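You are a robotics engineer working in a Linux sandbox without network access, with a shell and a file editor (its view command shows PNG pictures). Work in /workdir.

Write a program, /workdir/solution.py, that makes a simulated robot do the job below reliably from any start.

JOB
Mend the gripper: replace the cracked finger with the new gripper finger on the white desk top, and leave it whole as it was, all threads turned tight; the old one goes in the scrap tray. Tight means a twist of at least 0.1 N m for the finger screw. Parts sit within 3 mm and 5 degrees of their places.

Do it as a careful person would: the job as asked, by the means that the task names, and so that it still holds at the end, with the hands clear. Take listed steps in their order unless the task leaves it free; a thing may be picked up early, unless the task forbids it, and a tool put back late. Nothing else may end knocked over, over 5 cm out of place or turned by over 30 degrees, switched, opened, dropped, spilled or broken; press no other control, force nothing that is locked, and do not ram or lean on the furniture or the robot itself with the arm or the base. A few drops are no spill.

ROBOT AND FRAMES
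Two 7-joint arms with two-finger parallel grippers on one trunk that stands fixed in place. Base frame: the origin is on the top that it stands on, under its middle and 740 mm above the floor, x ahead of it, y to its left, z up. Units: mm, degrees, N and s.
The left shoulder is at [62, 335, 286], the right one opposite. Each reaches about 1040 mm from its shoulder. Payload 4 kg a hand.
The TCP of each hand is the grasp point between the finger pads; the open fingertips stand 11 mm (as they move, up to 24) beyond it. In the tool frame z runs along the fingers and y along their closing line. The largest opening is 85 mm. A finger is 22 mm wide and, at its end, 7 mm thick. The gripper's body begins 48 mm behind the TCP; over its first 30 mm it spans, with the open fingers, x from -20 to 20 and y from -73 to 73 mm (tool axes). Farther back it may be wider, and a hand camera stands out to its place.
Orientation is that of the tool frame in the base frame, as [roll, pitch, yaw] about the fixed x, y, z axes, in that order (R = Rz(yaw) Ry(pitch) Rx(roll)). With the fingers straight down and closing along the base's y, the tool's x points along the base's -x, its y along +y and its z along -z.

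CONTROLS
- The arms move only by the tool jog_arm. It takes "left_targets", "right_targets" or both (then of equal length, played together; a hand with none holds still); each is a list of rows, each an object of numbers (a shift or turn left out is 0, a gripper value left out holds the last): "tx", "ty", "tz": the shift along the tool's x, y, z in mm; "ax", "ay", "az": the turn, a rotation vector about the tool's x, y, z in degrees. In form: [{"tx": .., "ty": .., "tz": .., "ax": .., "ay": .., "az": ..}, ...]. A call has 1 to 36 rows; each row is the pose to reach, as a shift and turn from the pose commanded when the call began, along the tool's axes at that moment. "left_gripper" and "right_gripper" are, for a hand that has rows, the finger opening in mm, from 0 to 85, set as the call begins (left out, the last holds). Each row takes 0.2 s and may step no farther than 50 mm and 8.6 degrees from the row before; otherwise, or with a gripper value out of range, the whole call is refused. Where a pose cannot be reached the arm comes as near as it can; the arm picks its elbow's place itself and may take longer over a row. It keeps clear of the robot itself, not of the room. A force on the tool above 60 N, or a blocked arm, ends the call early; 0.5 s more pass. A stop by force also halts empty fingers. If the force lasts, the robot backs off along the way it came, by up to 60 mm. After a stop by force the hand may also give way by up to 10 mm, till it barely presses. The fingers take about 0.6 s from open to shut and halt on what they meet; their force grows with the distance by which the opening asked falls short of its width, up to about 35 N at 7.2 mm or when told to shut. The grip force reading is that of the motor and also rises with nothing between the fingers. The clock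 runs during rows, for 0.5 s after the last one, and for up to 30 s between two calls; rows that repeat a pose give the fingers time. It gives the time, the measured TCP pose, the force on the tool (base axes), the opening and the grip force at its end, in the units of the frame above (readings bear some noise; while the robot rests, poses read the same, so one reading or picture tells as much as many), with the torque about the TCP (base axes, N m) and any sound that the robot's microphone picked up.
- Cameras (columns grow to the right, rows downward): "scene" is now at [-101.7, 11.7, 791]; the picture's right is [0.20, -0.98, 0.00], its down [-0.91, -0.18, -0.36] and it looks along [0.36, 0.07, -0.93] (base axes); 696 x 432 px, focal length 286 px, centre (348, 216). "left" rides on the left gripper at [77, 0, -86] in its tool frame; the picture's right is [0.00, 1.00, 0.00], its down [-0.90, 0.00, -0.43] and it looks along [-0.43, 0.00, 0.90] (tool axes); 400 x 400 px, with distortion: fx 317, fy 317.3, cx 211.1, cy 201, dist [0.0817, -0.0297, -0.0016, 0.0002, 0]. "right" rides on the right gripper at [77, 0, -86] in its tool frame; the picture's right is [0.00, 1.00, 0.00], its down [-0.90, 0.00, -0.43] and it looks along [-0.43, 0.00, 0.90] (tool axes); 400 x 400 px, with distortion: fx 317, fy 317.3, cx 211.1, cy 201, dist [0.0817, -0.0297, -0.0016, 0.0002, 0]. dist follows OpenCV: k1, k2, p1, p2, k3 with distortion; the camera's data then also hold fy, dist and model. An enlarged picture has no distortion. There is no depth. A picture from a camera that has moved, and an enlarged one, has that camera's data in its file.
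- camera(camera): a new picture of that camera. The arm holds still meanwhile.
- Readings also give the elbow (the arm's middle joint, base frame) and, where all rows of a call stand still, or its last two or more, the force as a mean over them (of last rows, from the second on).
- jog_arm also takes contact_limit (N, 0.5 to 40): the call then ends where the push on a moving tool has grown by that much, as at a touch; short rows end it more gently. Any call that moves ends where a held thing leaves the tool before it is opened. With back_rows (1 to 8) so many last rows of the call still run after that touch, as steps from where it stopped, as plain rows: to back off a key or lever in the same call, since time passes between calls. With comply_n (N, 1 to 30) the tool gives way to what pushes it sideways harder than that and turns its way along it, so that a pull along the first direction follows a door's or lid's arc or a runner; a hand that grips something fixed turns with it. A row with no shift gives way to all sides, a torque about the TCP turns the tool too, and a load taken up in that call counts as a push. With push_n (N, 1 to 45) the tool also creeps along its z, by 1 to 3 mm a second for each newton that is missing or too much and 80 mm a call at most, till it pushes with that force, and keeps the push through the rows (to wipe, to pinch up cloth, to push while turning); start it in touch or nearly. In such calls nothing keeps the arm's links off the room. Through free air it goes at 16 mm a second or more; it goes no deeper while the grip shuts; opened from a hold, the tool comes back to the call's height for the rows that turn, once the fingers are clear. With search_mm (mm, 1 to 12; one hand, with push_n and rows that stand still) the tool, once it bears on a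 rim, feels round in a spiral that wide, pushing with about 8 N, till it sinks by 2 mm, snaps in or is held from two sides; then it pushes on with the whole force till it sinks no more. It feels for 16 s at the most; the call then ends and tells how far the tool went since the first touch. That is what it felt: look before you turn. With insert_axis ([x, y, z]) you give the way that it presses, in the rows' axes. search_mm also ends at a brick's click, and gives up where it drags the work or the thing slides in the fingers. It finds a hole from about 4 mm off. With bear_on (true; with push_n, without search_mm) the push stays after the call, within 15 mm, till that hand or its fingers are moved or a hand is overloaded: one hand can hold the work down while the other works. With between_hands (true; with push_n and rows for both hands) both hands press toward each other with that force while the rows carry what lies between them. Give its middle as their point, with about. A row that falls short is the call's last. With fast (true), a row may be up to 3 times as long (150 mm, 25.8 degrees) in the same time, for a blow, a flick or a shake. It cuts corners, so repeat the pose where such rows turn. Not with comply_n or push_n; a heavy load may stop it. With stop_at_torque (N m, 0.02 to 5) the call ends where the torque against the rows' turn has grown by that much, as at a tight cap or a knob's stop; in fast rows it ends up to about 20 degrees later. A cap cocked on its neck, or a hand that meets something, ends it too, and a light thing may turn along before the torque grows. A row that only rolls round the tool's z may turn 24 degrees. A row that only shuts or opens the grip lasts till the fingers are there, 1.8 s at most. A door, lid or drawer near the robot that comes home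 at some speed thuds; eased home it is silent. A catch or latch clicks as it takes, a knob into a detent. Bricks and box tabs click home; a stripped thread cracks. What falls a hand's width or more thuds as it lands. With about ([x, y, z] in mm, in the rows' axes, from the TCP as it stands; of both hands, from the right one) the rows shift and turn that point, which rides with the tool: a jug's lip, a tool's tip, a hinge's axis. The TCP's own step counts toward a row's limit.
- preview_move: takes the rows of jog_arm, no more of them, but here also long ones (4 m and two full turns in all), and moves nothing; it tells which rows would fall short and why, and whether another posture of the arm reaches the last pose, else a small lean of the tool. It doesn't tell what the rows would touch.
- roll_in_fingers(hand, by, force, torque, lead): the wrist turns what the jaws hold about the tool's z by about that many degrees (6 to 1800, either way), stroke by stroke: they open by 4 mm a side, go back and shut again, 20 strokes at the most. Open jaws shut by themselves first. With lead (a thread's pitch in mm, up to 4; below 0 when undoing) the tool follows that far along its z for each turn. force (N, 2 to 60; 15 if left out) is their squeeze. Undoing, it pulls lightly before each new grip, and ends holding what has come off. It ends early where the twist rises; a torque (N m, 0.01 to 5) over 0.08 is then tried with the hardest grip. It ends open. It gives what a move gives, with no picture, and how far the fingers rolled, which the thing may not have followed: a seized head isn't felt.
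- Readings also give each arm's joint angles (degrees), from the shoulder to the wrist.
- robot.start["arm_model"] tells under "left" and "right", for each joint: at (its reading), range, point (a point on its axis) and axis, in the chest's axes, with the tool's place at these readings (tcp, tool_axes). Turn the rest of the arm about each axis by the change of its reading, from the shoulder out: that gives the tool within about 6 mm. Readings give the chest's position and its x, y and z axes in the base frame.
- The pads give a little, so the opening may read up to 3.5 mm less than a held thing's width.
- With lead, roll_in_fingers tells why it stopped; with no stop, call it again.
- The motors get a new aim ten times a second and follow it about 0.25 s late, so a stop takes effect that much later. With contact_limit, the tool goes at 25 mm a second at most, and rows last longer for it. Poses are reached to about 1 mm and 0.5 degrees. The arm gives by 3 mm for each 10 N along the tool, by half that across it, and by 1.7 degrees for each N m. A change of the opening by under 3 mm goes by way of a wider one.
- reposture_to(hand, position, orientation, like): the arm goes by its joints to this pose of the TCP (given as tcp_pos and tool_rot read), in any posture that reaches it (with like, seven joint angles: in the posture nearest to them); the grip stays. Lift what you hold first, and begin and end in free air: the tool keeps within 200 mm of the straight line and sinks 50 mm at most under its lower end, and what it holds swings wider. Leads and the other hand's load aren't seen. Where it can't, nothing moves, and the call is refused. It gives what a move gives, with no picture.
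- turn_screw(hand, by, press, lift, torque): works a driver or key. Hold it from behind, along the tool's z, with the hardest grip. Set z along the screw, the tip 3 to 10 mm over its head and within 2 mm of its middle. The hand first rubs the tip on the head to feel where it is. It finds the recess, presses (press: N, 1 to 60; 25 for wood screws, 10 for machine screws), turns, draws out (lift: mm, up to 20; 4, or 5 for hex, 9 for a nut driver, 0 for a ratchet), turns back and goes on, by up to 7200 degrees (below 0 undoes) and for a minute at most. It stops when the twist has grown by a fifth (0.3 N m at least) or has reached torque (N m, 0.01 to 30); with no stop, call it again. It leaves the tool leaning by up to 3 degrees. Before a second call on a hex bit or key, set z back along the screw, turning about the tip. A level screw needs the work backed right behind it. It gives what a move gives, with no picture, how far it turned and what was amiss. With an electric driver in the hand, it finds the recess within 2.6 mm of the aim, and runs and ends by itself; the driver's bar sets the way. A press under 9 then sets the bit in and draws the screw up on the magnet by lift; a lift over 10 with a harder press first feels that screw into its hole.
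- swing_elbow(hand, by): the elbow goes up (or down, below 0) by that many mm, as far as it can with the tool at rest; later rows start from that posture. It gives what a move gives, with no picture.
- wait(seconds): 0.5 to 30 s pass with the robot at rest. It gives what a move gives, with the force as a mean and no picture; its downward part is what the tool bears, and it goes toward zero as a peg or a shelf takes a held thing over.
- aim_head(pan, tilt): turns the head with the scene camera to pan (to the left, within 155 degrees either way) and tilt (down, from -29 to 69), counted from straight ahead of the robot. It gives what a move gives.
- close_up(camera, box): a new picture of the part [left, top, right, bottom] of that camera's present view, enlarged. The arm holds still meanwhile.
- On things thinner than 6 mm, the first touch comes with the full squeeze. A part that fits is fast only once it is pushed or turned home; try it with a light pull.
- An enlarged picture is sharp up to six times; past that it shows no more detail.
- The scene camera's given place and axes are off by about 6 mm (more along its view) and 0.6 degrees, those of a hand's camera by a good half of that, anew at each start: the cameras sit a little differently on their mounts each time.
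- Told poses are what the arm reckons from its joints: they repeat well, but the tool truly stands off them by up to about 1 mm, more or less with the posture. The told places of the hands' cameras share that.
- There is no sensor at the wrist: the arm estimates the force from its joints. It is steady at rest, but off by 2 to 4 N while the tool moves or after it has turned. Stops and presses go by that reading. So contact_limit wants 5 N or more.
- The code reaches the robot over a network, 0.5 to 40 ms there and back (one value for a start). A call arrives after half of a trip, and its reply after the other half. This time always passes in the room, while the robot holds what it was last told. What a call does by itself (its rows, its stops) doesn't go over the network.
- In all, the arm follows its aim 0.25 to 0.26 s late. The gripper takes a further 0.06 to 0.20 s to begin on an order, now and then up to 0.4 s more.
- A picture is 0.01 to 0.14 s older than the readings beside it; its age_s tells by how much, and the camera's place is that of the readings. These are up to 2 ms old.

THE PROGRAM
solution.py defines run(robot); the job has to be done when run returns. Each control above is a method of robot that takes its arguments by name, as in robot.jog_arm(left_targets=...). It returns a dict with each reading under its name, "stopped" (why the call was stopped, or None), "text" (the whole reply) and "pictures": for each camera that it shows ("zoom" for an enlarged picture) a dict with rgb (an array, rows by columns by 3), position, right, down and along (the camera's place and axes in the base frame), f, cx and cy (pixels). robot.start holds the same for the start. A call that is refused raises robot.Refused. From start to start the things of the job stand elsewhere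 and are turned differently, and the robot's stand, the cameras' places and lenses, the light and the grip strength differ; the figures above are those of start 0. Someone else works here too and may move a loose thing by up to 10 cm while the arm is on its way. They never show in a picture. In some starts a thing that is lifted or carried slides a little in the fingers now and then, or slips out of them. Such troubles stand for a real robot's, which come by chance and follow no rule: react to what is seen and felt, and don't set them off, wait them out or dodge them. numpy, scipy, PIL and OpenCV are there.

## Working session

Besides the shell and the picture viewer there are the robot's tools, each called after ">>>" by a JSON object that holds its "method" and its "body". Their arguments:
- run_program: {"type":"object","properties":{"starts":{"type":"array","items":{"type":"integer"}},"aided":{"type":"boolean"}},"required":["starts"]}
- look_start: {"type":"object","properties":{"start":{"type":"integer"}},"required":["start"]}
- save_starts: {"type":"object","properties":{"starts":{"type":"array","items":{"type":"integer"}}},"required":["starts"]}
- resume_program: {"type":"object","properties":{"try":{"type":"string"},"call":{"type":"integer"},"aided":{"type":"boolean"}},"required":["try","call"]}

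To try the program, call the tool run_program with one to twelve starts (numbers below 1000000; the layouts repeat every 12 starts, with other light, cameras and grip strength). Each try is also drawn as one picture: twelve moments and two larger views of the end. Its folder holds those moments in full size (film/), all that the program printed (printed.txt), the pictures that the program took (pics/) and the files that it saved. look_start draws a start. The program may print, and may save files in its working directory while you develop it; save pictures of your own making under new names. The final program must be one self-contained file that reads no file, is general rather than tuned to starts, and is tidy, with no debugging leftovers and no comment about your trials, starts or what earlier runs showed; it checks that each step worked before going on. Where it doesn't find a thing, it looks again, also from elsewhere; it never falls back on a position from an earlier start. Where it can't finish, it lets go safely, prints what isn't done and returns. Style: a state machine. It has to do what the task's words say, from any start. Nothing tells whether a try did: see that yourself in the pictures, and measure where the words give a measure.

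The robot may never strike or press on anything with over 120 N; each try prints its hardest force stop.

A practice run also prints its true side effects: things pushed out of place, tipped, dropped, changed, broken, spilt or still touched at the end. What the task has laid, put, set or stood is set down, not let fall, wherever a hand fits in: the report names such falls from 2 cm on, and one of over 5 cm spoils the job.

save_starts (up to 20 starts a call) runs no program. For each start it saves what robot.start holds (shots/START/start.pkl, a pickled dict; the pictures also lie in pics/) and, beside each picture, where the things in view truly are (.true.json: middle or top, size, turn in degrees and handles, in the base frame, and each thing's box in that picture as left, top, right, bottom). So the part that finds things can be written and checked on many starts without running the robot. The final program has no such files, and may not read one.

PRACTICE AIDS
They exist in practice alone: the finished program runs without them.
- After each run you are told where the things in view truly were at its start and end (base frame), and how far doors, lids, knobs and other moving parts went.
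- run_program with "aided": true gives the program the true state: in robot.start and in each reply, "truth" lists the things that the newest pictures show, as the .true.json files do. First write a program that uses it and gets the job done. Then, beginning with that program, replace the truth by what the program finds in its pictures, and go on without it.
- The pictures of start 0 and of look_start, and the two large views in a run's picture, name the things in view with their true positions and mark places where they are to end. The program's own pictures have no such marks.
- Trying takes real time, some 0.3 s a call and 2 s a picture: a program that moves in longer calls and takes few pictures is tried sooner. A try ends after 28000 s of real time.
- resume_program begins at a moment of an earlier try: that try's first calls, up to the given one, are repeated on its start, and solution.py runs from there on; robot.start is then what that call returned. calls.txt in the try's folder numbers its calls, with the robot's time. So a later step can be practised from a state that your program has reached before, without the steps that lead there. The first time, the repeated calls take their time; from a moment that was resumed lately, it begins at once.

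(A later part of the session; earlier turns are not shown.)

```bash
cd /workdir && cat src/d_bench.py src/e_driver.py
```

```text
# ---------------------------------------------------------------- the bench: where things are

SURE = 0.85                 # the least score at which a thing counts as found
DESK_CORNERS = [(x, y, 0) for x in (-90, 700) for y in (-520, 520)]
FINGER_BOXES = [((0, 0, 4), (32, 12, 4)), ((-23, 0, 39), (9, 12, 31))]
BOXES = {"seat": [((-49, 0, -69), (98, 60, 5)), ((-49, 0, -41), (88, 27, 30)), ((-49, 0, -2), (86, 17, 10)),
                  ((-24, 0, 36), (9, 13, 34)), ((-74, 0, 36), (9, 13, 34))],
         "tray": [((68, 0, 14), (2, 55, 14)), ((-68, 0, 14), (2, 55, 14)), ((0, 53, 14), (70, 2, 14)), ((0, -53, 14), (70, 2, 14))],
         "screwdriver": [((102, 0, 0), (102, 16, 16))], "new finger": FINGER_BOXES, "old finger": FINGER_BOXES}
Option = namedtuple("Option", "cost hand poses joints detail")


def cheapest(options, purpose):
    best = min(options, key=lambda option: option.cost, default=None)
    if best is None or not np.isfinite(best.cost):
        raise Blocked(f"no arm can reach to {purpose}")
    return best


def option(hand, poses, penalty=0.0, detail=None, **circumstances):
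    cost, joints = hand.plan(poses, **circumstances)
    return Option(cost + penalty, hand, poses, joints, detail)


def ground_under(finger):
    """The height of what a finger with this pose rests on."""
    return round(apply(finger, np.vstack(FINGER))[:, 2].min())


class Bench:
    """The two hands, the cameras and what is known of the things on the desk."""

    def __init__(self, robot):
        self.link, self.room = Link(robot), Room()
        self.hands = left, right = [Hand(name, self.link, self.room) for name in ("left", "right")]
        left.other, right.other = right, left
        self.head = Eye("scene", self.link)
        self.eyes = {hand: Eye(hand.name, self.link, hand.pose) for hand in self.hands}
        self.places = {}            # thing -> its pose when last seen
        self.misses = []            # points where a closer look did not bear out what was seen
        self.bare = []              # points where the desk is free
        self.seats = {}             # calibrated hand -> the cracked finger's seat as that hand reckons it

    def note(self, thing, pose):
        self.places[thing] = pose
        if thing == "seat" or pose[2, 3] < POCKET_FLOOR - 1:
            self.room.things[thing] = [(pose @ frame(middle), half) for middle, half in BOXES[thing]]
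        if thing == "seat":
            self.room.middle = apply(pose, BOXES["seat"][0][0])

    def lifted(self, thing):
        """The thing is in the way no more, and the ground that it stood on is known to be free."""
        self.room.ground += self.room.things.pop(thing, [])

    def support(self, thing):
        """What a finger rested on when it was last seen."""
        return {TRAY_FLOOR: "tray", POCKET_FLOOR: "seat"}.get(ground_under(self.places[thing]), "desk")

    def view(self, hand, point, half):
        return self.eyes[hand].close(hand.pose, point, half)

    def candidates(self, thing, view):
        """(score, pose) of what looks like the thing, best first."""
        if thing == "seat":
            found = find_mounts(view)
        elif thing == "tray":
            found = find_trays(view)
        elif thing == "screwdriver":
            found = find_drivers(view)
        else:
            found = find_loose_fingers(view, "tan" if thing == "old finger" else "orange", self.places["seat"])
        found = [(score - 0.07 * any(norm(pose[:3, 3] - miss) < 30 for miss in self.misses), pose) for score, pose in found]
        return sorted(found, key=lambda candidate: -candidate[0])

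    def spot(self, thing, view):
        """Notes the thing's pose if the view shows it clearly."""
        found = self.candidates(thing, view)
        if found and found[0][0] > SURE:
            self.note(thing, found[0][1])
            return True
        return False

    def overlook(self, point):
        """Brings a hand's camera high over the point; returns its view, or None where no arm gets there."""
        options = [option(hand, [pose], hand.busy + distance(hand.pose, pose) / 300 + aside / 200)
                   for hand in self.hands for azimuth in range(0, 360, 45) for aside in (0, 120, 240)
                   for pose in [level((*point[:2], 480 if hand.held else 360), azimuth) @ downward((aside, 0, 0), 0)]]
        try:
            best = cheapest(options, "look")
            best.hand.go(best.poses[0], best.joints)
        except Blocked:
            return None
        return self.eyes[best.hand].wide()

    def panorama(self):
        view = self.head.panorama(DESK_CORNERS)
        self.bare = find_bare(view)
        return view

    def free_spots(self, point):
        """Some free points of the desk, near the work and near this point."""
        normals, offsets = self.room.free_ground()
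        spots = []
        for spot in sorted(self.bare, key=lambda spot: norm(spot - point) + 3 * max((normals @ spot[:2] - offsets).max(), 0)):
            if len(spots) < 8 and gap_to_boxes(spot, self.room.boxes()) > 42 and all(norm(spot - other) > 45 for other in spots):
                spots.append(spot)
        return spots

    def put_aside(self, hand):
        """Lowers whatever the hand holds onto a free spot, as flat as it can, and lets it go."""
        options = []
        for spot, azimuth, lean in itertools.product(self.free_spots(hand.pose[:3, 3]), range(0, 360, 60), (0, 30, 60)):
            pose = turn(z=azimuth) @ turn(y=lean) @ turn(x=180)
            load = moved_balls(pose, hand.load)
            at = frame(spot - (*load[:, :2].mean(0), (load[:, 2] - load[:, 3]).min())) @ pose
            options.append(option(hand, [raised(at, 80), at], moved_balls(at, hand.load)[:, 2].mean() / 10))
        best = cheapest(options, "a free spot")
        hand.go(best.poses[0], best.joints)
        hand.feel(raised(best.poses[1], -15))
        hand.release(hand.opening + 16)
        hand.back_off()

    def search(self, thing, panorama=None):
        """Looks for the thing with the head's camera, then with the hands' from ever farther afield."""
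        if panorama is None:
            for hand in self.hands:
                hand.park(hand.other.body())
            panorama = self.panorama()
        if self.spot(thing, panorama):
            return
        if any(self.spot(thing, self.eyes[hand].wide()) for hand in self.hands):
            return
        middle = self.places.get(thing, self.places.get("seat", shift(250)))[:2, 3]
        grid = sorted(itertools.product((100, 320, 540), (-440, -220, 0, 220, 440)), key=lambda at: norm(at - middle))
        doubtful = [pose[:2, 3] for score, pose in self.candidates(thing, panorama)[:2] if score > 0.5]
        for point in sorted(doubtful + [middle], key=lambda at: norm(at - middle)) + grid:
            view = self.overlook(point)
            if view and self.spot(thing, view):
                return
        raise Trouble(f"the {thing} is nowhere to be seen")

    def approach(self, thing, options_for, opening=None, carrying=False):
        """Brings a hand over the thing, looking again until it lies where the plan has it.

        options_for gives the ways to deal with the thing at a pose; each begins with a pose to look from."""
        for _ in range(6):
            planned = self.places[thing]
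            best = cheapest(options_for(planned), f"the {thing}")
            if best.hand.held and not carrying:
                return best
            best.hand.go(best.poses[0], best.joints)
            if opening is not None:
                best.hand.release(opening)
            if not self.spot(thing, self.eyes[best.hand].wide()):
                best.hand.shunned.append(best.poses[0])
                self.misses.append(planned[:3, 3])
                self.search(thing)
            elif distance(planned, self.places[thing]) < 30 or thing == "tray" and norm((planned - self.places[thing])[:3, 3]) < 25:
                return best
        raise Trouble(f"the {thing} does not stay where it was seen")

    def calibrate(self, hand):
        """Finds the errors of the hand's camera by looking at the cracked finger's screws from all round."""
        seat = self.places["seat"]
        heads = HOLES + (0, 0, HEAD_RIM)
        stops = []
        for azimuth, heights in ((-100, (100, 130)), (-50, (176, 140)), (0, (100, 130)), (50, (176, 140)), (100, (100, 130))):
            options = [option(hand, [seat @ downward((9, 0, height), azimuth + aside)], rank + abs(aside) / 15, opening=85)
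                       for rank, height in enumerate(heights) for aside in (0, -15, 15)]
            best = min(options, key=lambda each: each.cost)
            if best.cost < 5:
                stops.append(best)
        if len(stops) < 4:
            return
        if norm(stops[0].joints - hand.joints) > norm(stops[-1].joints - hand.joints):
            stops.reverse()
        hand.go(raised(stops[0].poses[0], 40), np.vstack([hand.plan([raised(stops[0].poses[0], 40)] + stops[0].poses)[1]]
                                                         + [stop.joints for stop in stops]))
        found = find_fingers(self.view(hand, apply(seat, (0, 0, 20)), 75), "tan", POCKET_FLOOR, FINGER_RESTS[:1])
        score, seen = max(found, key=lambda each: each[0], default=(0, None))
        if score < 0.8 or distance(seen, seat) > 40:
            self.search("seat")
            raise Trouble("the cracked finger is not where it seemed to be")
        over = seen @ inverse(seat)
        sightings = []
        for stop in stops:
            try:
                hand.travel(over @ stop.poses[0], stop.joints[0])
            except Blocked:
                continue
            view = self.view(hand, apply(seen, heads.mean(0)), 30)
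            places, clearness = find_circles(view, seen, heads, HEAD_WIDTH, 14)
            if clearness.min() > 0.3:
                sightings.append((view, view.pixels(places)))
        if len(sightings) < 3:
            raise Trouble("the cracked finger's screws cannot be made out")
        seen = adjust(sightings, seen)[1]
        sightings = [(view, view.pixels(find_circles(view, seen, heads, HEAD_WIDTH, 2)[0])) for view, _ in sightings]
        correction, seen, misfit = adjust(sightings, seen)
        if misfit > 0.7:
            raise Trouble(f"the views of the {hand.name} camera do not agree")
        self.eyes[hand].correction, self.seats[hand] = correction, seen
        for thing in ("seat", "old finger"):
            self.note(thing, seen)

# ---------------------------------------------------------------- the screwdriver
# Its frame lies at its rear end, x toward the tip. One hand picks it up by the neck and passes it
# to the other, which holds it from behind.

DRIVER_BALLS = np.vstack([balls_along((14, 0, 0), (96, 0, 0), 5, 17), balls_along((120, 0, 0), (200, 0, 0), 5, 5)])
NECK_OPEN, REAR_OPEN = 46.0, 56.0   # openings with which the hands come to it
TIP_AT_PALM = (0.0, 0.0, 156.0)     # the tip in the tool frame when the rear end touches the palm
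ASKEW = 11.0                        # with the tip farther from the tool's axis, the handle is gripped anew
BLACK_END = 0.8                     # seen from the hand, the tip seems to end so much too early
STROKE = 49.0                       # half of a stroke: a quarter turn and the bit's play
PRESS = 2.6                         # the bit is aimed so far below where it rests
SEATED, LOOSE = 0.8, 5.3            # the tip's height over the foot in a seated and in a loose screw
NUDGES = np.array([(0, 0)] + [turn(z=angle)[:2, 0] * reach for reach in (1.6, 3) for angle in range(0, 360, 60)])
TWIST = 0.35                        # N m at which tightening stops


def neck_grasps():
    """(penalty, tool pose in the screwdriver's frame) for a hand that comes from above."""
    for azimuth, pitch, roll in itertools.product((0, 180), (0, -12, 12, -24, 24, -34, 34), (0, -14, 14, -28, 28)):
        grasp = shift(x=NECK) @ turn(x=roll) @ turn(y=pitch - DRIVER_DIP) @ downward((0, 0, 15 + abs(roll) / 7), azimuth)
        yield (pitch / 20) ** 2 + (roll / 12) ** 2 + azimuth / 180, grasp


class Screwdriver:
    """Fetching, using and putting back the screwdriver."""

    def __init__(self, bench):
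        self.bench = bench
        self.home = None            # where it was picked up and has to lie in the end
        self.astray = False         # whether it has left its home
        self.neck_grasp = None      # how it is held by the neck, if it is
        self.tip = np.array(TIP_AT_PALM)
        self.sight = None           # the camera's line to the black tip, in the tool frame
        self.azimuth = None         # the middle of the strokes
        self.place = None           # where the axis of the screw being turned meets the foot
        self.entry = np.zeros(2)    # how far from there the recess takes the tip as a stroke begins
        self.entries = []           # the same for each stroke since the screw was last looked at
        self.heights = [SEATED, SEATED]     # of the tip over the foot, in each screw

    @property
    def hand(self):
        return next((hand for hand in self.bench.hands if hand.held == "screwdriver"), None)

    @property
    def bit(self):
        """The frame at the tip, z along the shaft, in the tool frame.

        Along the pads the handle may both slide and tip; each is taken to account for half."""
        return frame(self.tip) @ turn(*np.degrees(np.cross((0, 0, 1), unit(self.tip * (0.5, 1, 1)))))

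    @property
    def rear_grasp(self):
        return shift(x=DRIVER_LENGTH) @ turn(y=90) @ inverse(self.bit)

    def upright(self, point, azimuth):
        """The tool pose that holds the screwdriver plumb with its tip at the point."""
        return downward(point, azimuth) @ inverse(self.bit)

    # from the desk to the working hand and back

    def work_options(self, hand):
        seat = self.bench.seats[hand]
        outward = heading(seat[:3, 0])
        load = moved_balls(inverse(self.rear_grasp), DRIVER_BALLS)
        for aside in range(-140, 141, 20):
            azimuth = outward + aside
            poses = [self.upright(apply(seat, (9, 0, 90)), outward + np.clip(aside, -100, 100))]
            poses += [self.upright(apply(seat, hole + (0, 0, rise)), azimuth + swing)
                      for hole, rise in zip(HOLES, (30, 0)) for swing in (-STROKE, STROKE)]
            yield option(hand, poses, abs(aside) / 200, azimuth, opening=34, load=load, near=["seat"])

    def desk_options(self, hand, pose):
        for penalty, grasp in neck_grasps():
            at = pose @ grasp
            poses = [at @ shift(z=-150), at @ shift(z=-60), at, raised(at, 90)]
            yield option(hand, poses, penalty, grasp, opening=NECK_OPEN, load=NOTHING, near=["screwdriver"])

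    def meeting(self, picker, grasp):
        """Where the two hands can both hold it, as low and as near to the middle of the work as may be."""
        worker, room = picker.other, self.bench.room
        normals, offsets = room.free_ground()
        spots = [((np.maximum((normals @ (x, y) - offsets).max() + 40, 0) / 45) ** 2 + abs(y) / 150 + z / 70, (x, y, z))
                 for x in range(200, 500, 50) for y in (-80, 0, 80) for z in (260, 320, 380, 440)]
        toward = heading(picker.arm.shoulder - worker.arm.shoulder)
        load, best = moved_balls(inverse(grasp), DRIVER_BALLS), (np.inf,)
        for remoteness, spot in sorted(spots):
            if remoteness + 1.5 > best[0]:
                break
            for aside, dip, roll in itertools.product((-30, 0, 30), (25, 40, 55), (-25, 0, 25)):
                pose = level(spot, toward + aside) @ turn(y=dip) @ turn(x=roll) @ shift(x=-60)
                neck = option(picker, [pose @ grasp @ shift(z=-70), pose @ grasp], remoteness, opening=NECK_OPEN, load=load)
                for quarter in range(4 if neck.cost < best[0] else 0):
                    at = pose @ turn(x=90 * quarter) @ self.rear_grasp
                    rear = option(worker, [at @ shift(z=-90), at], opening=REAR_OPEN, load=NOTHING)
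                    if neck.cost + rear.cost < best[0]:
                        others = picker.body(neck.joints, NECK_OPEN, NOTHING)
                        if worker.clearance(rear.joints, worker.tool_balls(REAR_OPEN, NOTHING), others).min() > 3:
                            best = (neck.cost + rear.cost, neck, rear)
        if not np.isfinite(best[0]):
            raise Trouble("the hands cannot meet to pass the screwdriver")
        return best[1:]

    def way_home(self, hand, grasp):
        at = self.home @ grasp
        return option(hand, [raised(at, 90), at, at @ shift(z=-150)], opening=NECK_OPEN, load=NOTHING, near=["screwdriver"])

    def pick_up(self, sequel):
        """Lifts it by the neck; sequel gives the cost of what follows, for a hand and a grasp."""
        bench = self.bench
        best = bench.approach("screwdriver", lambda pose: (
            each._replace(cost=each.cost + sequel(hand, each.detail)) for hand in bench.hands
            for each in self.desk_options(hand, pose) if np.isfinite(each.cost)), NECK_OPEN)
        hand, grasp, seen = best.hand, best.detail, bench.places["screwdriver"]
        hand.move(seen @ grasp @ shift(z=-75))
        if bench.spot("screwdriver", bench.eyes[hand].wide()) and distance(seen, bench.places["screwdriver"]) > 15:
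            raise Trouble("the screwdriver has been moved")
        at = bench.places["screwdriver"] @ grasp
        hand.move(at @ shift(z=-35))
        if hand.press(at) > 8:
            raise Trouble("something is in the way of the screwdriver's neck")
        self.take_neck(hand, grasp)
        if not self.astray:
            self.home = bench.places["screwdriver"]
        self.astray = True
        bench.note("screwdriver", self.home)
        bench.lifted("screwdriver")
        hand.move(raised(hand.aim, 90), step=20)

    def take_neck(self, hand, grasp):
        hand.take("screwdriver", (20, 34), moved_balls(inverse(grasp), DRIVER_BALLS))
        self.neck_grasp = grasp

    def pass_on(self):
        """From the hand at its neck to the other one, which takes it from behind."""
        picker, worker = self.hand, self.hand.other
        self.tip = np.array(TIP_AT_PALM)
        neck, rear = self.meeting(picker, self.neck_grasp)
        picker.go(neck.poses[1], neck.joints[1:])
        worker.release(REAR_OPEN)
        worker.travel(rear.poses[0], rear.joints[0])
        worker.move(rear.poses[1] @ shift(z=-60))
        if worker.press(rear.poses[1] @ shift(z=-10), 9) > 4:
            worker.move(rear.poses[0])
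            raise Trouble("the screwdriver's handle does not enter the jaws")
        worker.touch(rear.poses[1] @ shift(z=12), 6, 1.5)
        worker.take("screwdriver", (26, 38), moved_balls(inverse(self.rear_grasp), DRIVER_BALLS))
        self.neck_grasp = None
        picker.release(NECK_OPEN)
        picker.move(neck.poses[0])

    def pass_back(self):
        worker, picker = self.hand, self.hand.other
        grasp = cheapest(self.desk_options(picker, self.home), "the screwdriver's place").detail
        neck, rear = self.meeting(picker, grasp)
        worker.go(rear.poses[1], rear.joints[1:])
        picker.release(NECK_OPEN)
        picker.travel(neck.poses[0], neck.joints[0])
        picker.move(neck.poses[1] @ shift(z=-40))
        if picker.press(neck.poses[1], 9) > 5:
            picker.move(neck.poses[0])
            raise Trouble("the screwdriver's neck does not enter the jaws")
        self.take_neck(picker, grasp)
        worker.release(REAR_OPEN)
        worker.move(rear.poses[0])

    def lay_down(self):
        hand = self.hand
        best = cheapest([self.way_home(hand, self.neck_grasp)], "the screwdriver's place")
        at = best.poses[1]
        hand.go(best.poses[0], best.joints)
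        hand.move(raised(at, 15), step=25)
        hand.press(raised(at, -3), 9)
        hand.release(NECK_OPEN)
        self.astray, self.neck_grasp = False, None
        self.bench.note("screwdriver", self.home)
        hand.move(at @ shift(z=-150))
        if self.bench.spot("screwdriver", self.bench.eyes[hand].wide()):
            offset, spin = difference(self.home @ shift(x=DRIVER_LENGTH / 2),
                                      self.bench.places["screwdriver"] @ shift(x=DRIVER_LENGTH / 2))
            self.astray = norm(offset) > 30 or norm(spin) > 18

    # at the screws

    def set_length(self, length):
        origin, ray = self.sight
        black = origin + ray * (length - BLACK_END - origin[2]) / ray[2]
        self.tip = black + BLACK_END * unit(black)

    def sight_tip(self, hover):
        """Looks at the tip over bare desk until two views agree."""
        hand, views, last = self.hand, [], None
        offsets = sorted(itertools.product(range(-180, 181, 45), repeat=2), key=norm)
        for spot in (shift(*offset) @ hover.poses[0] for offset in offsets):
            tip, camera = apply(spot, [self.tip, self.bench.eyes[hand].mount[:3, 3]])
            behind = np.linspace(tip, tip + (tip - camera) * tip[2] / (camera - tip)[2], 20)
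            if gap_to_boxes(behind, self.bench.room.boxes()).min() < 12 or hand.plan([hand.aim, spot])[0] > hover.cost + 4:
                continue
            hand.move(spot)
            views.append(self.bench.view(hand, apply(hand.pose, self.tip), 28))
            pixel = find_bit(views, views[-1].pixel_size(tip))
            if pixel is not None and last is not None and norm(pixel - last) < 2:
                return apply(inverse(hand.pose), views[-1].pose[:3, 3]), views[-1].ray(pixel) @ hand.pose[:3, :3]
            if len(views) == 6:
                break
            last = pixel
        raise Trouble("the screwdriver's tip cannot be made out")

    def measure(self):
        """Finds the tip in the hand, by sight and by a touch on the finger's foot; tells whether the grip will do."""
        hand = self.hand
        best = cheapest(self.work_options(hand), "the screws")
        self.azimuth, self.entry = best.detail, np.zeros(2)
        hand.go(best.poses[0], best.joints)
        self.sight = self.sight_tip(best)
        self.set_length(self.tip[2])
        if norm(self.tip[:2]) > ASKEW:
            return False
        foot = apply(self.bench.seats[hand], (9, 7, FOOT))
        hand.move(self.upright(foot + (0, 0, 82), self.azimuth))
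        hand.move(self.upright(foot + (0, 0, 14), self.azimuth))
        touched = hand.feel(self.upright(foot - (0, 0, 12), self.azimuth))
        length = self.tip[2] + apply(hand.pose, self.tip)[2] - foot[2]
        self.draw_out()
        if not touched or abs(length - TIP_AT_PALM[2]) > 14:
            raise Trouble("the screwdriver's tip did not meet the foot")
        self.set_length(length)
        return True

    def aim_at(self, index):
        """Finds a screw's place by looking at it with the tip right above it."""
        hand = self.hand
        seat = self.bench.seats[hand]
        outward = heading(seat[:3, 0])
        rim = np.array([0, 0, HEAD_RIM + self.heights[index] - SEATED])
        head = HOLES[index] + rim
        hand.move(raised(hand.aim, max(seat[2, 3] + 40 - apply(hand.aim, self.tip)[2], 0)))
        hand.move(self.upright(apply(seat, head + (0, 0, 32)), outward + np.clip(wrap(self.azimuth - outward), -100, 100)))
        places, clearness = find_circles(self.bench.view(hand, apply(seat, head), 20), seat, [head], HEAD_WIDTH, 3)
        if clearness[0] < 0.25:
            raise Trouble("a screw's head is not where it should be")
        self.place, self.entries = places[0] - rim, []

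    def over_screw(self, rise, swing):
        return self.upright(self.place + (0, 0, rise), self.azimuth + swing)

    def tip_offset(self, pose):
        return apply(pose, self.tip) - self.place

    def straighten_arm(self):
        """Brings the elbow back where the strokes have let it wander toward something."""
        hand, pose = self.hand, raised(self.hand.aim, 30)
        postures = hand.plan([pose], near=["seat"])[1]
        now, planned = (hand.elbow_room(joints) for joints in (hand.joints, postures[0]))
        if now < min(60, planned - 15):
            hand.move(pose)
            hand.reposture(pose, postures[0])

    def set_in(self, height, swing):
        """Lifts the bit, turns it back to this angle and sets it into the recess, feeling round if it misses."""
        hand = self.hand
        now = wrap(heading(hand.aim[:3, 0]) - self.azimuth)
        poses = hand.line(self.over_screw(height + 5, now), 12)
        poses += [shift(*self.entry) @ self.over_screw(height + 5.5, angle)
                  for angle in np.linspace(now, swing, int(abs(now - swing) / 8.3) + 2)]
        for nudge in NUDGES:
            stopped = hand.play(poses)
            aside = shift(*self.entry + nudge - 0.8 * (self.tip_offset(hand.pose) - self.tip_offset(hand.aim))[:2])
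            if stopped or hand.play([aside @ self.over_screw(height + rise, swing) for rise in (1, -PRESS)]):
                raise Trouble("the screwdriver met something on its way into the screw")
            reached = self.tip_offset(hand.pose)
            if reached[2] < height - 1.5:
                break
            if reached[2] < height + 2.1:
                self.entry = self.entry + 0.7 * (reached[:2] - self.entry)
                self.entries.append(self.entry)
                if norm(self.entry) > 3.5 or norm(self.entry - self.entries[:3][-1]) > 2.2:
                    raise Trouble("the screwdriver has shifted in the jaws")
                return
            poses = [raised(hand.aim, PRESS + 5.5), poses[-1]]
        raise Trouble("the screwdriver does not find the recess")

    def stroke(self, index, way, **options):
        """A quarter turn of a screw (way 1 undoes, -1 tightens); tells whether the turn was stopped."""
        hand, height = self.hand, self.heights[index]
        self.straighten_arm()
        self.set_in(height, -way * STROKE)
        turning = [self.over_screw(height - PRESS, way * angle) for angle in np.linspace(-STROKE, STROKE, 13)[1:]]
        stopped = hand.play(turning, **options)
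        reached = self.tip_offset(hand.pose)[2]
        if abs(reached - height) > 1.8:
            raise Trouble("the screwdriver has left the recess")
        self.heights[index] = np.clip(reached, SEATED - 0.6, LOOSE + 0.6)
        return stopped is not None

    def draw_out(self):
        self.hand.move(raised(self.hand.pose, 30))

    def undo(self, index):
        """Turns a screw out until it rises no more."""
        self.aim_at(index)
        history = []
        while len(history) < 6 or np.mean(history[-3:]) - np.mean(history[-6:-3]) > 0.25 or history[-1] < LOOSE - 1:
            if len(history) > 10 and history[-1] - history[-10] < 0.5:
                raise Trouble("the screw does not come up")
            self.stroke(index, 1)
            history.append(self.heights[index])
        self.draw_out()

    def run_in(self, index, until):
        """Turns a screw in until the tip is down to that height, or until it is tight; tells whether it is."""
        self.aim_at(index)
        history, stops = [], 0
        while stops < 2 and self.heights[index] > until:
            if len(history) > 10 and history[-10] - history[-1] < 0.5:
                raise Trouble("the screw does not go in")
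            stops += self.stroke(index, -1, stop_at_torque=TWIST) and self.heights[index] < SEATED + 0.8
            history.append(self.heights[index])
        self.draw_out()
        return stops == 2
```

```bash
cd /workdir && cat src/f_job.py
```

```text
# ---------------------------------------------------------------- the job

FINGER_BALLS = np.vstack([balls_along((-22, 0, 4), (22, 0, 4), 3, 14), [[-22, 0, 28, 15]]])
FINGER_OPEN, SCREW_OPEN = 38.0, 22.0        # openings with which a hand comes to these
SCREW_BALLS = np.array([[0, 0, 32, 6.0]])
STANDING = SHANK - FOOT     # a loose screw's head stands so high over the foot
TIPPED = resting(FINGER, turn(x=42) @ FINGER_RESTS[-1])     # from here a finger sinks on its side
TRIES = 8                   # a state is given up when it has come round so often without any progress


def finger_grasps():
    """(penalty, tool pose in a finger's frame) that takes its upright by the sides."""
    return [((lean / 28) ** 2 + azimuth / 360, shift(-25, 0, 60) @ turn(y=lean) @ downward((0, 0, 15), azimuth))
            for azimuth in (0, 180) for lean in (0, 15, -15, 30, -30, 45, 60)]


def lying_grasps():
    """The same for a fallen finger: by its corner from within and without, and by the faces of its upright."""
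    for azimuth in (0, 180):
        yield 1, shift(-19, 0, 11) @ turn(y=45) @ downward((0, 0, FINGERTIP), azimuth)
        for lean in (-160, -132, -104):
            yield 1, shift(-24, 0, 8) @ turn(y=lean) @ downward((0, 0, 14), azimuth)
        yield 2, shift(18, 0, 4) @ turn(y=90) @ downward((0, 0, 14), azimuth)
        for roll in (-90, -55, -35, 35, 55, 90):
            yield 2, shift(-24.5, 0, 44) @ turn(x=roll) @ downward((0, 0, FINGERTIP - 2), azimuth + 90)


def fits(pose, grasp):
    """Whether the grasp comes from above and keeps the fingertips off the ground."""
    at = pose @ grasp
    return at[2, 2] < -0.45 and apply(at, [(-11, 0, FINGERTIP), (11, 0, FINGERTIP)])[:, 2].min() > 0.5


def least(options):
    return min((each.cost for each in options), default=np.inf)


def pinches(index):
    """(penalty, tool pose in a finger's frame) that takes a loose screw by its head, clear of the upright."""
    return [(lean / 5 + azimuth / 180, frame(HOLES[index] + (aside, 0, rise)) @ turn(y=lean) @ downward((0, 0, FINGERTIP), azimuth))
            for azimuth in (0, 180) for lean, aside, rise in ((0, 3, 2), (12, 1, 4.1))]


def from_above(hand, at, opening, near, penalty=0.0, detail=None):
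    """The way of a hand straight down to a pose."""
    return option(hand, [raised(at, 80), at], penalty, detail, opening=opening, load=NOTHING, near=near)


class Job:
    """The state machine. Each state does one step, checks it and returns the name of the next state."""

    def __init__(self, robot):
        self.bench = Bench(robot)
        self.driver = Screwdriver(self.bench)
        self.state = "decide"
        self.visits = Counter()
        self.grasp = None           # how the finger or screw in hand is held
        self.stopover = None        # where it is to be put down on its way, if anywhere
        self.lost = set()           # things that have slipped and are yet to be found
        self.done = set()           # the states whose work is done
        self.undone, self.moved, self.tight, self.checked = set(), set(), set(), set()      # screws
        self.stages = set()         # how far the work has been at any time

    def run(self):
        while self.state != "done":
            self.visits[self.state] += 1
            try:
                self.state = getattr(self, self.state)()
            except Trouble as trouble:
                print(f"{self.state}: {trouble}")
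                if isinstance(trouble, Slip):
                    self.mislay(trouble.thing)
                self.state = "decide" if self.state == "recover" else "recover"
        left = [work for _, done, work in self.steps() if not done]
        left += ["put the screwdriver back"] if self.driver.astray else []
        print(f"Not done: {'; '.join(left)}." if left else "The gripper is mended.")

    def holder(self, thing):
        return next((hand for hand in self.bench.hands if hand.held == thing), None)

    def rests_on(self, finger, support):
        known = finger in self.bench.places and finger not in self.lost and not self.holder(finger)
        return known and self.bench.support(finger) == support

    def steps(self):
        """(state, whether its work is done, that work) in their order."""
        scrapped = self.rests_on("old finger", "tray") and (len(self.moved) == 2 or self.bench.places["old finger"][2, 2] > 0.99)
        return [("rise", "rise" in self.done, "raise the hands"),
                ("survey", "survey" in self.done, "find the things"),
                ("calibrate", "calibrate" in self.done, "measure the gripper"),
                ("undo_screws", len(self.undone) == 2, "undo the screws"),
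                ("take_old_finger", scrapped, "put the cracked finger in the scrap tray"),
                ("take_new_finger", self.rests_on("new finger", "seat"), "fit the new finger"),
                ("align_new_finger", "align_new_finger" in self.done, "align the new finger"),
                ("take_screw", len(self.moved) == 2, "put both screws in the new finger"),
                ("tighten_screws", len(self.tight) == 2, "tighten both screws"),
                ("check_screws", len(self.checked) == 2, "check that both screws are tight"),
                ("inspect", "inspect" in self.done, "check the work")]

    def next_step(self):
        for thing, state in (("old finger", "scrap_old_finger"), ("new finger", "fit_new_finger"), ("screw", "set_screw")):
            if self.holder(thing):
                return state if self.stopover is None else "stop_over"
        if self.lost:
            return "find_lost"
        state = next((state for state, done, _ in self.steps() if not done), "leave")
        needs_driver = state in ("undo_screws", "tighten_screws", "check_screws")
        if self.driver.neck_grasp is not None:
            return "pass_driver" if needs_driver else "lay_driver"
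        if needs_driver:
            return state if self.driver.hand else "pick_driver"
        if self.driver.astray and (state in ("inspect", "leave") or self.visits[state] >= TRIES / 2):
            return "pass_driver_back" if self.driver.hand else "retrieve_driver"
        return state

    def decide(self):
        """Chooses the next step by what the hands hold and by what is done."""
        stage = (*(done for _, done, _ in self.steps()), *np.round(self.driver.heights))
        if stage not in self.stages and not self.visits["give_up"]:
            self.stages.add(stage)
            self.visits.clear()
        state = "give_up" if self.visits["give_up"] else self.next_step()
        state = state if self.visits[state] < TRIES else "give_up"
        return state if self.visits[state] < TRIES else "done"

    def finished(self):
        self.done.add(self.state)
        return "decide"

    # when something has gone wrong

    def mislay(self, thing):
        if thing == "screwdriver":
            self.driver.neck_grasp = None
        else:
            self.stopover = None
        if thing != "screw":
            self.lost.add(thing)

    def recover(self):
        for hand in sorted(self.bench.hands, key=lambda hand: hand.busy):
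            hand.back_off()
        return "decide"

    def find_lost(self):
        thing = min(self.lost)
        self.bench.search(thing)
        self.lost.remove(thing)
        return "decide"

    def give_up(self):
        """Puts down what the hands hold, the screwdriver in its place if that can be done."""
        tries = self.visits["give_up"]
        for hand in self.bench.hands:
            if hand.held == "screwdriver" and tries < TRIES / 2:
                return "pass_driver_back" if self.driver.neck_grasp is None else "lay_driver"
            if hand.held:
                thing = hand.held
                self.bench.put_aside(hand)
                self.mislay(thing)
        return self.leave()

    # getting to know the bench

    def rise(self):
        hands = self.bench.hands
        for hand in hands:
            hand.move(raised(hand.aim, max(0, hand.home[2, 3] - hand.aim[2, 3])))
        for hand in sorted(hands, key=lambda hand: -abs(hand.pose[1, 3])):
            hand.travel(hand.home, hand.plan([hand.home])[1][0])
        return self.finished()

    def survey(self):
        bench = self.bench
        bench.link.call("aim_head", pan=0, tilt=69)
        panorama = bench.panorama()
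        for eye in bench.eyes.values():
            eye.wide()
        for thing in ("seat", "tray", "new finger", "screwdriver"):
            if thing not in bench.places:
                bench.search(thing, panorama)
        return self.finished()

    def calibrate(self):
        bench = self.bench
        for hand in sorted(bench.hands, key=lambda hand: norm(bench.places["screwdriver"][:3, 3] - hand.arm.shoulder)):
            if hand not in bench.seats and (not bench.seats or self.visits["calibrate"] < TRIES / 2):
                bench.calibrate(hand)
        if not bench.seats:
            raise Trouble("no hand reaches the cracked finger")
        return self.finished()

    # the screwdriver

    def pick_driver(self):
        bench, driver = self.bench, self.driver
        efforts = {hand.other: least(driver.work_options(hand)) for hand in bench.seats}
        if len(self.undone) < 2:
            chores = [list(self.new_finger_ways(bench.places["new finger"])),
                      [way for _, place in self.tray_places(bench.places["tray"])
                       for way in self.transfers(place, pinches(1), SCREW_OPEN, ["old finger"])]]
            for hand in efforts:
                efforts[hand] += BUSY * any(least(way for way in ways if way.hand is hand) > least(ways) + BUSY for ways in chores)
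        for hand in efforts if driver.astray else ():
            efforts[hand] += least(driver.desk_options(hand, driver.home))
        driver.pick_up(lambda hand, _: efforts.get(hand, np.inf))
        return "decide"

    def retrieve_driver(self):
        """Picks up a fallen screwdriver that is needed no more."""
        driver = self.driver
        regrasped = {hand: 2 * BUSY + least(driver.desk_options(hand, driver.home)) for hand in self.bench.hands}
        driver.pick_up(lambda hand, grasp: min(driver.way_home(hand, grasp).cost, regrasped[hand]))
        return "decide"

    def pass_driver(self):
        self.driver.pass_on()
        return "decide"

    def pass_driver_back(self):
        self.driver.pass_back()
        return "lay_driver"

    def lay_driver(self):
        if not np.isfinite(self.driver.way_home(self.driver.hand, self.driver.neck_grasp).cost):
            self.driver.pass_on()
            self.driver.pass_back()
        self.driver.lay_down()
        return "decide"

    def regrip_driver(self):
        self.driver.pass_back()
        return "pass_driver"

    def undo_screws(self):
        if not self.driver.measure():
            return "regrip_driver"
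        for index in sorted({0, 1} - self.undone):
            self.driver.undo(index)
            self.undone.add(index)
        return "decide"

    def tighten_screws(self):
        if not self.driver.measure():
            return "regrip_driver"
        for index, until in ((1, LOOSE - 2), (0, -np.inf), (1, -np.inf)):
            if index not in self.tight and self.driver.heights[index] > until and self.driver.run_in(index, until):
                self.tight.add(index)
        return "decide"

    def check_screws(self):
        """Tries both screws once more, with the tip measured anew."""
        if not self.driver.measure():
            return "regrip_driver"
        for index in sorted({0, 1} - self.checked):
            self.driver.run_in(index, -np.inf)
            self.checked.add(index)
        return "decide"

    # the fingers

    def at_seat(self, hand, grasp, opening):
        return from_above(hand, self.bench.seats[hand] @ grasp, opening, ["seat"])

    def picks(self, pose, grasps, opening, near):
        """The ways to take up a thing that has this pose."""
        for hand, (penalty, grasp) in itertools.product(self.bench.hands, grasps):
            at = pose @ grasp
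            if fits(pose, grasp):
                pick = option(hand, [at @ shift(z=-130), at, raised(at, 80)], penalty + hand.busy, grasp,
                              opening=opening, load=NOTHING, near=near)
                if np.isfinite(pick.cost):
                    yield pick

    def transfers(self, pose, grasps, opening, near):
        """Those of the ways to take it up that also serve to put it on the seat."""
        for pick in self.picks(pose, grasps, opening, near):
            if pick.hand in self.bench.seats:
                there = self.at_seat(pick.hand, pick.detail, opening)
                way = np.nan_to_num(np.abs(there.joints[0] - pick.joints[-1]).max()) / 70
                yield pick._replace(cost=pick.cost + there.cost + way)

    def tray_places(self, tray):
        """(cost of fetching its screws, pose) of the ways for the old finger to stand in the tray."""
        places = [level((*tray[:2, 3], TRAY_FLOOR), yaw) for yaw in range(0, 360, 30)]
        return [(least(self.transfers(place, pinches(1), SCREW_OPEN, ["old finger"])), place) for place in places]

    def stopovers(self, thing, pose, onward):
        """The ways to put a finger elsewhere on the desk, so that onward has a way from there, or soon will."""
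        grasps = [*finger_grasps(), *lying_grasps()]
        righting = [(penalty, grasp) for penalty, grasp in grasps if fits(np.eye(4), grasp)]
        picks = list(self.picks(pose, grasps, FINGER_OPEN, [thing]))
        lying = max(FINGER_RESTS, key=lambda rest: rest[2, :3] @ pose[2, :3])
        prospects = [(FINGER_RESTS[0], lambda place: least(onward(place))), (TIPPED, lambda place: 40),
                     (lying, lambda place: 20 + least(self.picks(place, righting, FINGER_OPEN, [thing])))]
        if lying is FINGER_RESTS[0]:
            del prospects[1:]
        for spot, yaw, (rest, prospect) in itertools.product(self.bench.free_spots(pose[:3, 3]), range(0, 360, 45), prospects):
            place = level(spot, yaw) @ rest
            ways = [pick._replace(cost=pick.cost + from_above(pick.hand, place @ pick.detail, FINGER_OPEN, [thing]).cost)
                    for pick in picks if fits(place, pick.detail)]
            if np.isfinite(least(ways)):
                best = cheapest(ways, "the desk")
                yield best._replace(cost=best.cost + prospect(place) + distance(pose, place) / 150, detail=(best.detail, place))

    def take_finger(self, thing, hand, pose, grasp):
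        hand.move(pose @ grasp @ shift(z=-28))
        hand.move(pose @ grasp, step=14)
        hand.take(thing, (19, 27) if abs(grasp[1, 1]) > 0.5 else (6, 16), moved_balls(inverse(grasp), FINGER_BALLS))
        self.grasp = grasp

    def set_down(self, hand, at):
        """Lowers the held finger until it bears, and lets it go; returns how far above its aim it stood."""
        hand.move(raised(at, 14), step=25)
        short = hand.press(raised(at, -2), 10) - 2
        hand.move(raised(hand.pose, -0.5))
        hand.release(FINGER_OPEN)
        hand.move(at @ shift(z=-60))
        return short

    def old_finger_ways(self, pose):
        bench = self.bench
        places, mounted = self.tray_places(bench.places["tray"]), ground_under(pose) == POCKET_FLOOR
        for pick in self.picks(pose, finger_grasps(), FINGER_OPEN, ["seat" if mounted else "old finger"]):
            if pick.hand in bench.seats or not mounted:
                there = least(from_above(pick.hand, place @ pick.detail, FINGER_OPEN, ["old finger"], cost) for cost, place in places)
                yield pick._replace(cost=pick.cost + there)

    def take_old_finger(self):
        return self.take_loose_finger("old finger", self.old_finger_ways)

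    def scrap_old_finger(self):
        bench, hand = self.bench, self.holder("old finger")

        def options(tray):
            for (cost, place), aside in itertools.product(self.tray_places(tray), (-115, 115)):
                at = place @ self.grasp
                poses = [at @ shift(35, aside, -240), raised(at, 140), raised(at, 60), at]
                yield option(hand, poses, cost + distance(hand.pose, poses[0]) / 200, place, load=NOTHING, near=["old finger"])

        best = bench.approach("tray", options, carrying=True)
        place = level((*bench.places["tray"][:2, 3], TRAY_FLOOR), heading(best.detail[:3, 0]))
        hand.move(raised(place @ self.grasp, 140))
        print("short", self.set_down(hand, place @ self.grasp))
        bench.note("old finger", place)
        return "decide"

    def sight_foot(self, hand, pose, rise, width, leeway):
        """Looks at a finger's two holes or screws from above; returns their places and how clear they are."""
        middles = HOLES + (0, 0, rise)
        options = [option(hand, [above], distance(hand.pose, above) / 100 + lean / 12)
                   for azimuth in (-100, -50, 0, 50, 100) for lean in (0, 12)
                   for above in [pose @ turn(y=lean) @ downward((9, 0, 112), azimuth)]]
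        best = cheapest(options, "look at the finger")
        hand.go(best.poses[0], best.joints)
        view = self.bench.view(hand, apply(pose, middles.mean(0)), 24 + leeway)
        return find_circles(view, pose, middles, width, leeway)

    def take_loose_finger(self, thing, onward):
        """Lifts a finger: for its goal if onward has a way there, else for a stopover."""
        bench = self.bench

        def options(pose):
            direct = [each._replace(detail=(each.detail, None)) for each in onward(pose) if pose[2, 2] > 0.99]
            return direct if np.isfinite(least(direct)) else self.stopovers(thing, pose, onward)

        best = bench.approach(thing, options, FINGER_OPEN)
        if best.hand.held:
            return "pass_driver_back"
        hand, (grasp, self.stopover), seen = best.hand, best.detail, bench.places[thing]
        hand.move(seen @ grasp @ shift(z=-70))
        if not bench.spot(thing, bench.view(hand, apply(seen, (0, 0, 30)), 60)) or distance(seen, bench.places[thing]) > 12:
            raise Trouble(f"the {thing} has been moved")
        self.take_finger(thing, hand, bench.places[thing], grasp)
        bench.lifted(thing)
        at = hand.aim
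        if bench.support(thing) == "seat" and hand.press(raised(at, 14), 12) > 4:
            hand.move(at, step=3)
            hand.release(FINGER_OPEN)
            self.undone.clear()
            raise Trouble("a screw still holds the cracked finger")
        hand.move(raised(at, 80), step=20)
        return "decide"

    def stop_over(self):
        hand = self.holder("new finger") or self.holder("old finger")
        thing, at = hand.held, self.stopover @ self.grasp
        there = cheapest([from_above(hand, at, FINGER_OPEN, [thing])], "the desk")
        hand.go(there.poses[0], there.joints)
        self.set_down(hand, at)
        self.bench.note(thing, self.stopover)
        self.stopover = None
        return "decide"

    def new_finger_ways(self, pose):
        return self.transfers(pose, finger_grasps(), FINGER_OPEN, ["new finger"])

    def take_new_finger(self):
        return self.take_loose_finger("new finger", self.new_finger_ways)

    def fit_new_finger(self):
        hand = self.holder("new finger")
        there = cheapest([self.at_seat(hand, self.grasp, FINGER_OPEN)], "the seat")
        hand.go(there.poses[0], there.joints)
        print("short", self.set_down(hand, there.poses[1]))
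        self.bench.note("new finger", self.bench.seats[hand])
        return "decide"

    def align_new_finger(self):
        best = cheapest([from_above(hand, seat @ grasp, FINGER_OPEN, ["seat"], penalty + hand.busy, grasp)
                         for hand, seat in self.bench.seats.items() for penalty, grasp in finger_grasps()], "the new finger")
        hand, grasp = best.hand, best.detail
        if hand.held:
            return "pass_driver_back"
        seat = self.bench.seats[hand]
        for tolerance in (0.6, 0.6, 0.7, 0.7, 0.8, 0.8):
            holes, clearness = self.sight_foot(hand, seat, 0, HOLE_WIDTH, 5)
            print("holes", apply(inverse(seat), holes) - HOLES, clearness)
            if clearness.min() < 0.2:
                self.lost.add("new finger")
                raise Trouble("the new finger's holes are not to be seen")
            if norm(holes - apply(seat, HOLES)).max() < tolerance:
                return self.finished()
            finger = level(holes.mean(0), heading(holes[0] - holes[1])) @ frame(-HOLES.mean(0))
            hand.travel(raised(finger @ grasp, 40), best.joints[0])
            hand.release(FINGER_OPEN)
            self.take_finger("new finger", hand, finger, grasp)
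            held = inverse(finger) @ hand.pose
            hand.move(raised(seat @ held, 2))
            hand.press(raised(seat @ held, -1.5), 10)
            hand.release(FINGER_OPEN)
            hand.move(raised(hand.aim, 40))
        raise Trouble("the new finger does not come to lie over the threads")

    # the screws

    def take_screw(self):
        bench = self.bench
        index = min({0, 1} - self.moved)
        best = bench.approach("old finger", lambda pose: self.transfers(pose, pinches(index), SCREW_OPEN, ["old finger"]),
                              SCREW_OPEN)
        if best.hand.held:
            return "pass_driver_back"
        hand, grasp, finger = best.hand, best.detail, bench.places["old finger"]
        heads, clearness = self.sight_foot(hand, finger, STANDING + HEAD_RIM, HEAD_WIDTH, 6)
        print("heads", apply(inverse(finger), heads) - HOLES, clearness)
        if clearness[index] < 0.25:
            raise Trouble("a screw is missing from the old finger")
        offset = heads[index] - apply(finger, HOLES[index] + (0, 0, STANDING + HEAD_RIM))
        at = frame(offset) @ finger @ grasp
        hand.travel(raised(at, 80), best.joints[2])
        hand.move(raised(at, 16))
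        hand.move(at, step=6)
        hand.take("screw", (6, 13), SCREW_BALLS)
        self.grasp = grasp @ shift(x=difference(at, hand.pose)[0][0])
        hand.move(raised(hand.aim, 16), step=8)
        hand.move(raised(at, 80), step=25)
        return "set_screw"

    def set_screw(self):
        hand, index = self.holder("screw"), min({0, 1} - self.moved)
        there = cheapest([self.at_seat(hand, self.grasp, SCREW_OPEN)], "the seat")
        hand.go(there.poses[0], there.joints)
        at = there.poses[1]
        hand.move(raised(at, 14), step=25)
        for across, along in ((0, 0), (0, 0.9), (0, -0.9), (0.8, 0), (-0.8, 0), (0, 1.8), (0, -1.8), (0, 2.7), (0, -2.7)):
            aim = at @ shift(along, across)
            hand.move(raised(aim, FOOT + 2.5))
            short = hand.press(raised(aim, FOOT - 3), 9)
            print("try", along, across, short)
            if short < 1.4:
                break
        else:
            raise Trouble("the screw does not find its hole")
        print("in", hand.press(raised(aim, -2), 9) - 2)
        hand.move(hand.pose)
        hand.release(SCREW_OPEN)
        hand.move(raised(aim, 90))
        self.moved.add(index)
        self.driver.heights[index] = LOOSE
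        return "decide"

    # the end

    def inspect(self):
        self.bench.search("old finger")
        return self.finished()

    def leave(self):
        for hand in self.bench.hands:
            hand.park(hand.other.body())
        return "done"


def run(robot):
    Job(robot).run()
```

```bash
cd /workdir; ls dev runs | head -150
```

```text
dev:
c1.py
data.py
dbg.py
e1.py
e10.py
e11.py
e12.py
e13.py
e14.py
e15.py
e16.py
e17.py
e18.py
e19.py
e2.py
e20.py
e21.py
e3.py
e4.py
e5.py
e6.py
e7.py
e8.py
e9.py
env.py
g1.py
g2.py
g3.py
k1.py
k2.py
lib.py
mk.sh
mkdev.sh
p1.py
p2.py
p3.py
rec.py
res.py
snap.py
spy.py
sub.py
t1.py
v1.py
v2.py
v3.py
v4.py
v4.sh
v5.py
v6.py

runs:
002_start1
003_start1
004_start1
005_start11
006_start11
007_start11
008_start11
009_start11
010_start11
011_start11
012_start11
013_start11
014_start11
015_start11
016_start11
017_start11
018_start11
019_start11
020_start12
020_start16
020_start2
020_start3
020_start7
020_start9
021_start14
021_start16
021_start2
021_start3
022_start11
023_start11
024_start11
024_start2
024_start3
024_start9
025_start11
025_start2
025_start3
025_start9
026_start11
026_start2
026_start3
026_start9
027_start11
027_start2
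027_start4
027_start8
028_start11
029_start11
030_start11
031_start11
032_start11
033_start11
034_start11
035_start24
035_start25
035_start26
035_start29
036_start27
036_start28
036_start30
036_start31
036_start32
036_start33
036_start34
036_start35
037_start37
037_start39
037_start43
037_start47
038_start37
038_start39
038_start43
038_start47
039_start37
039_start39
039_start43
039_start47
040_start47
041_start47
042_start47
043_start49
043_start51
043_start52
043_start56
044_start52
045_start48
045_start49
045_start50
045_start53
045_start54
045_start55
045_start57
045_start58
046_start48
046_start49
046_start50
046_start53
046_start59
```

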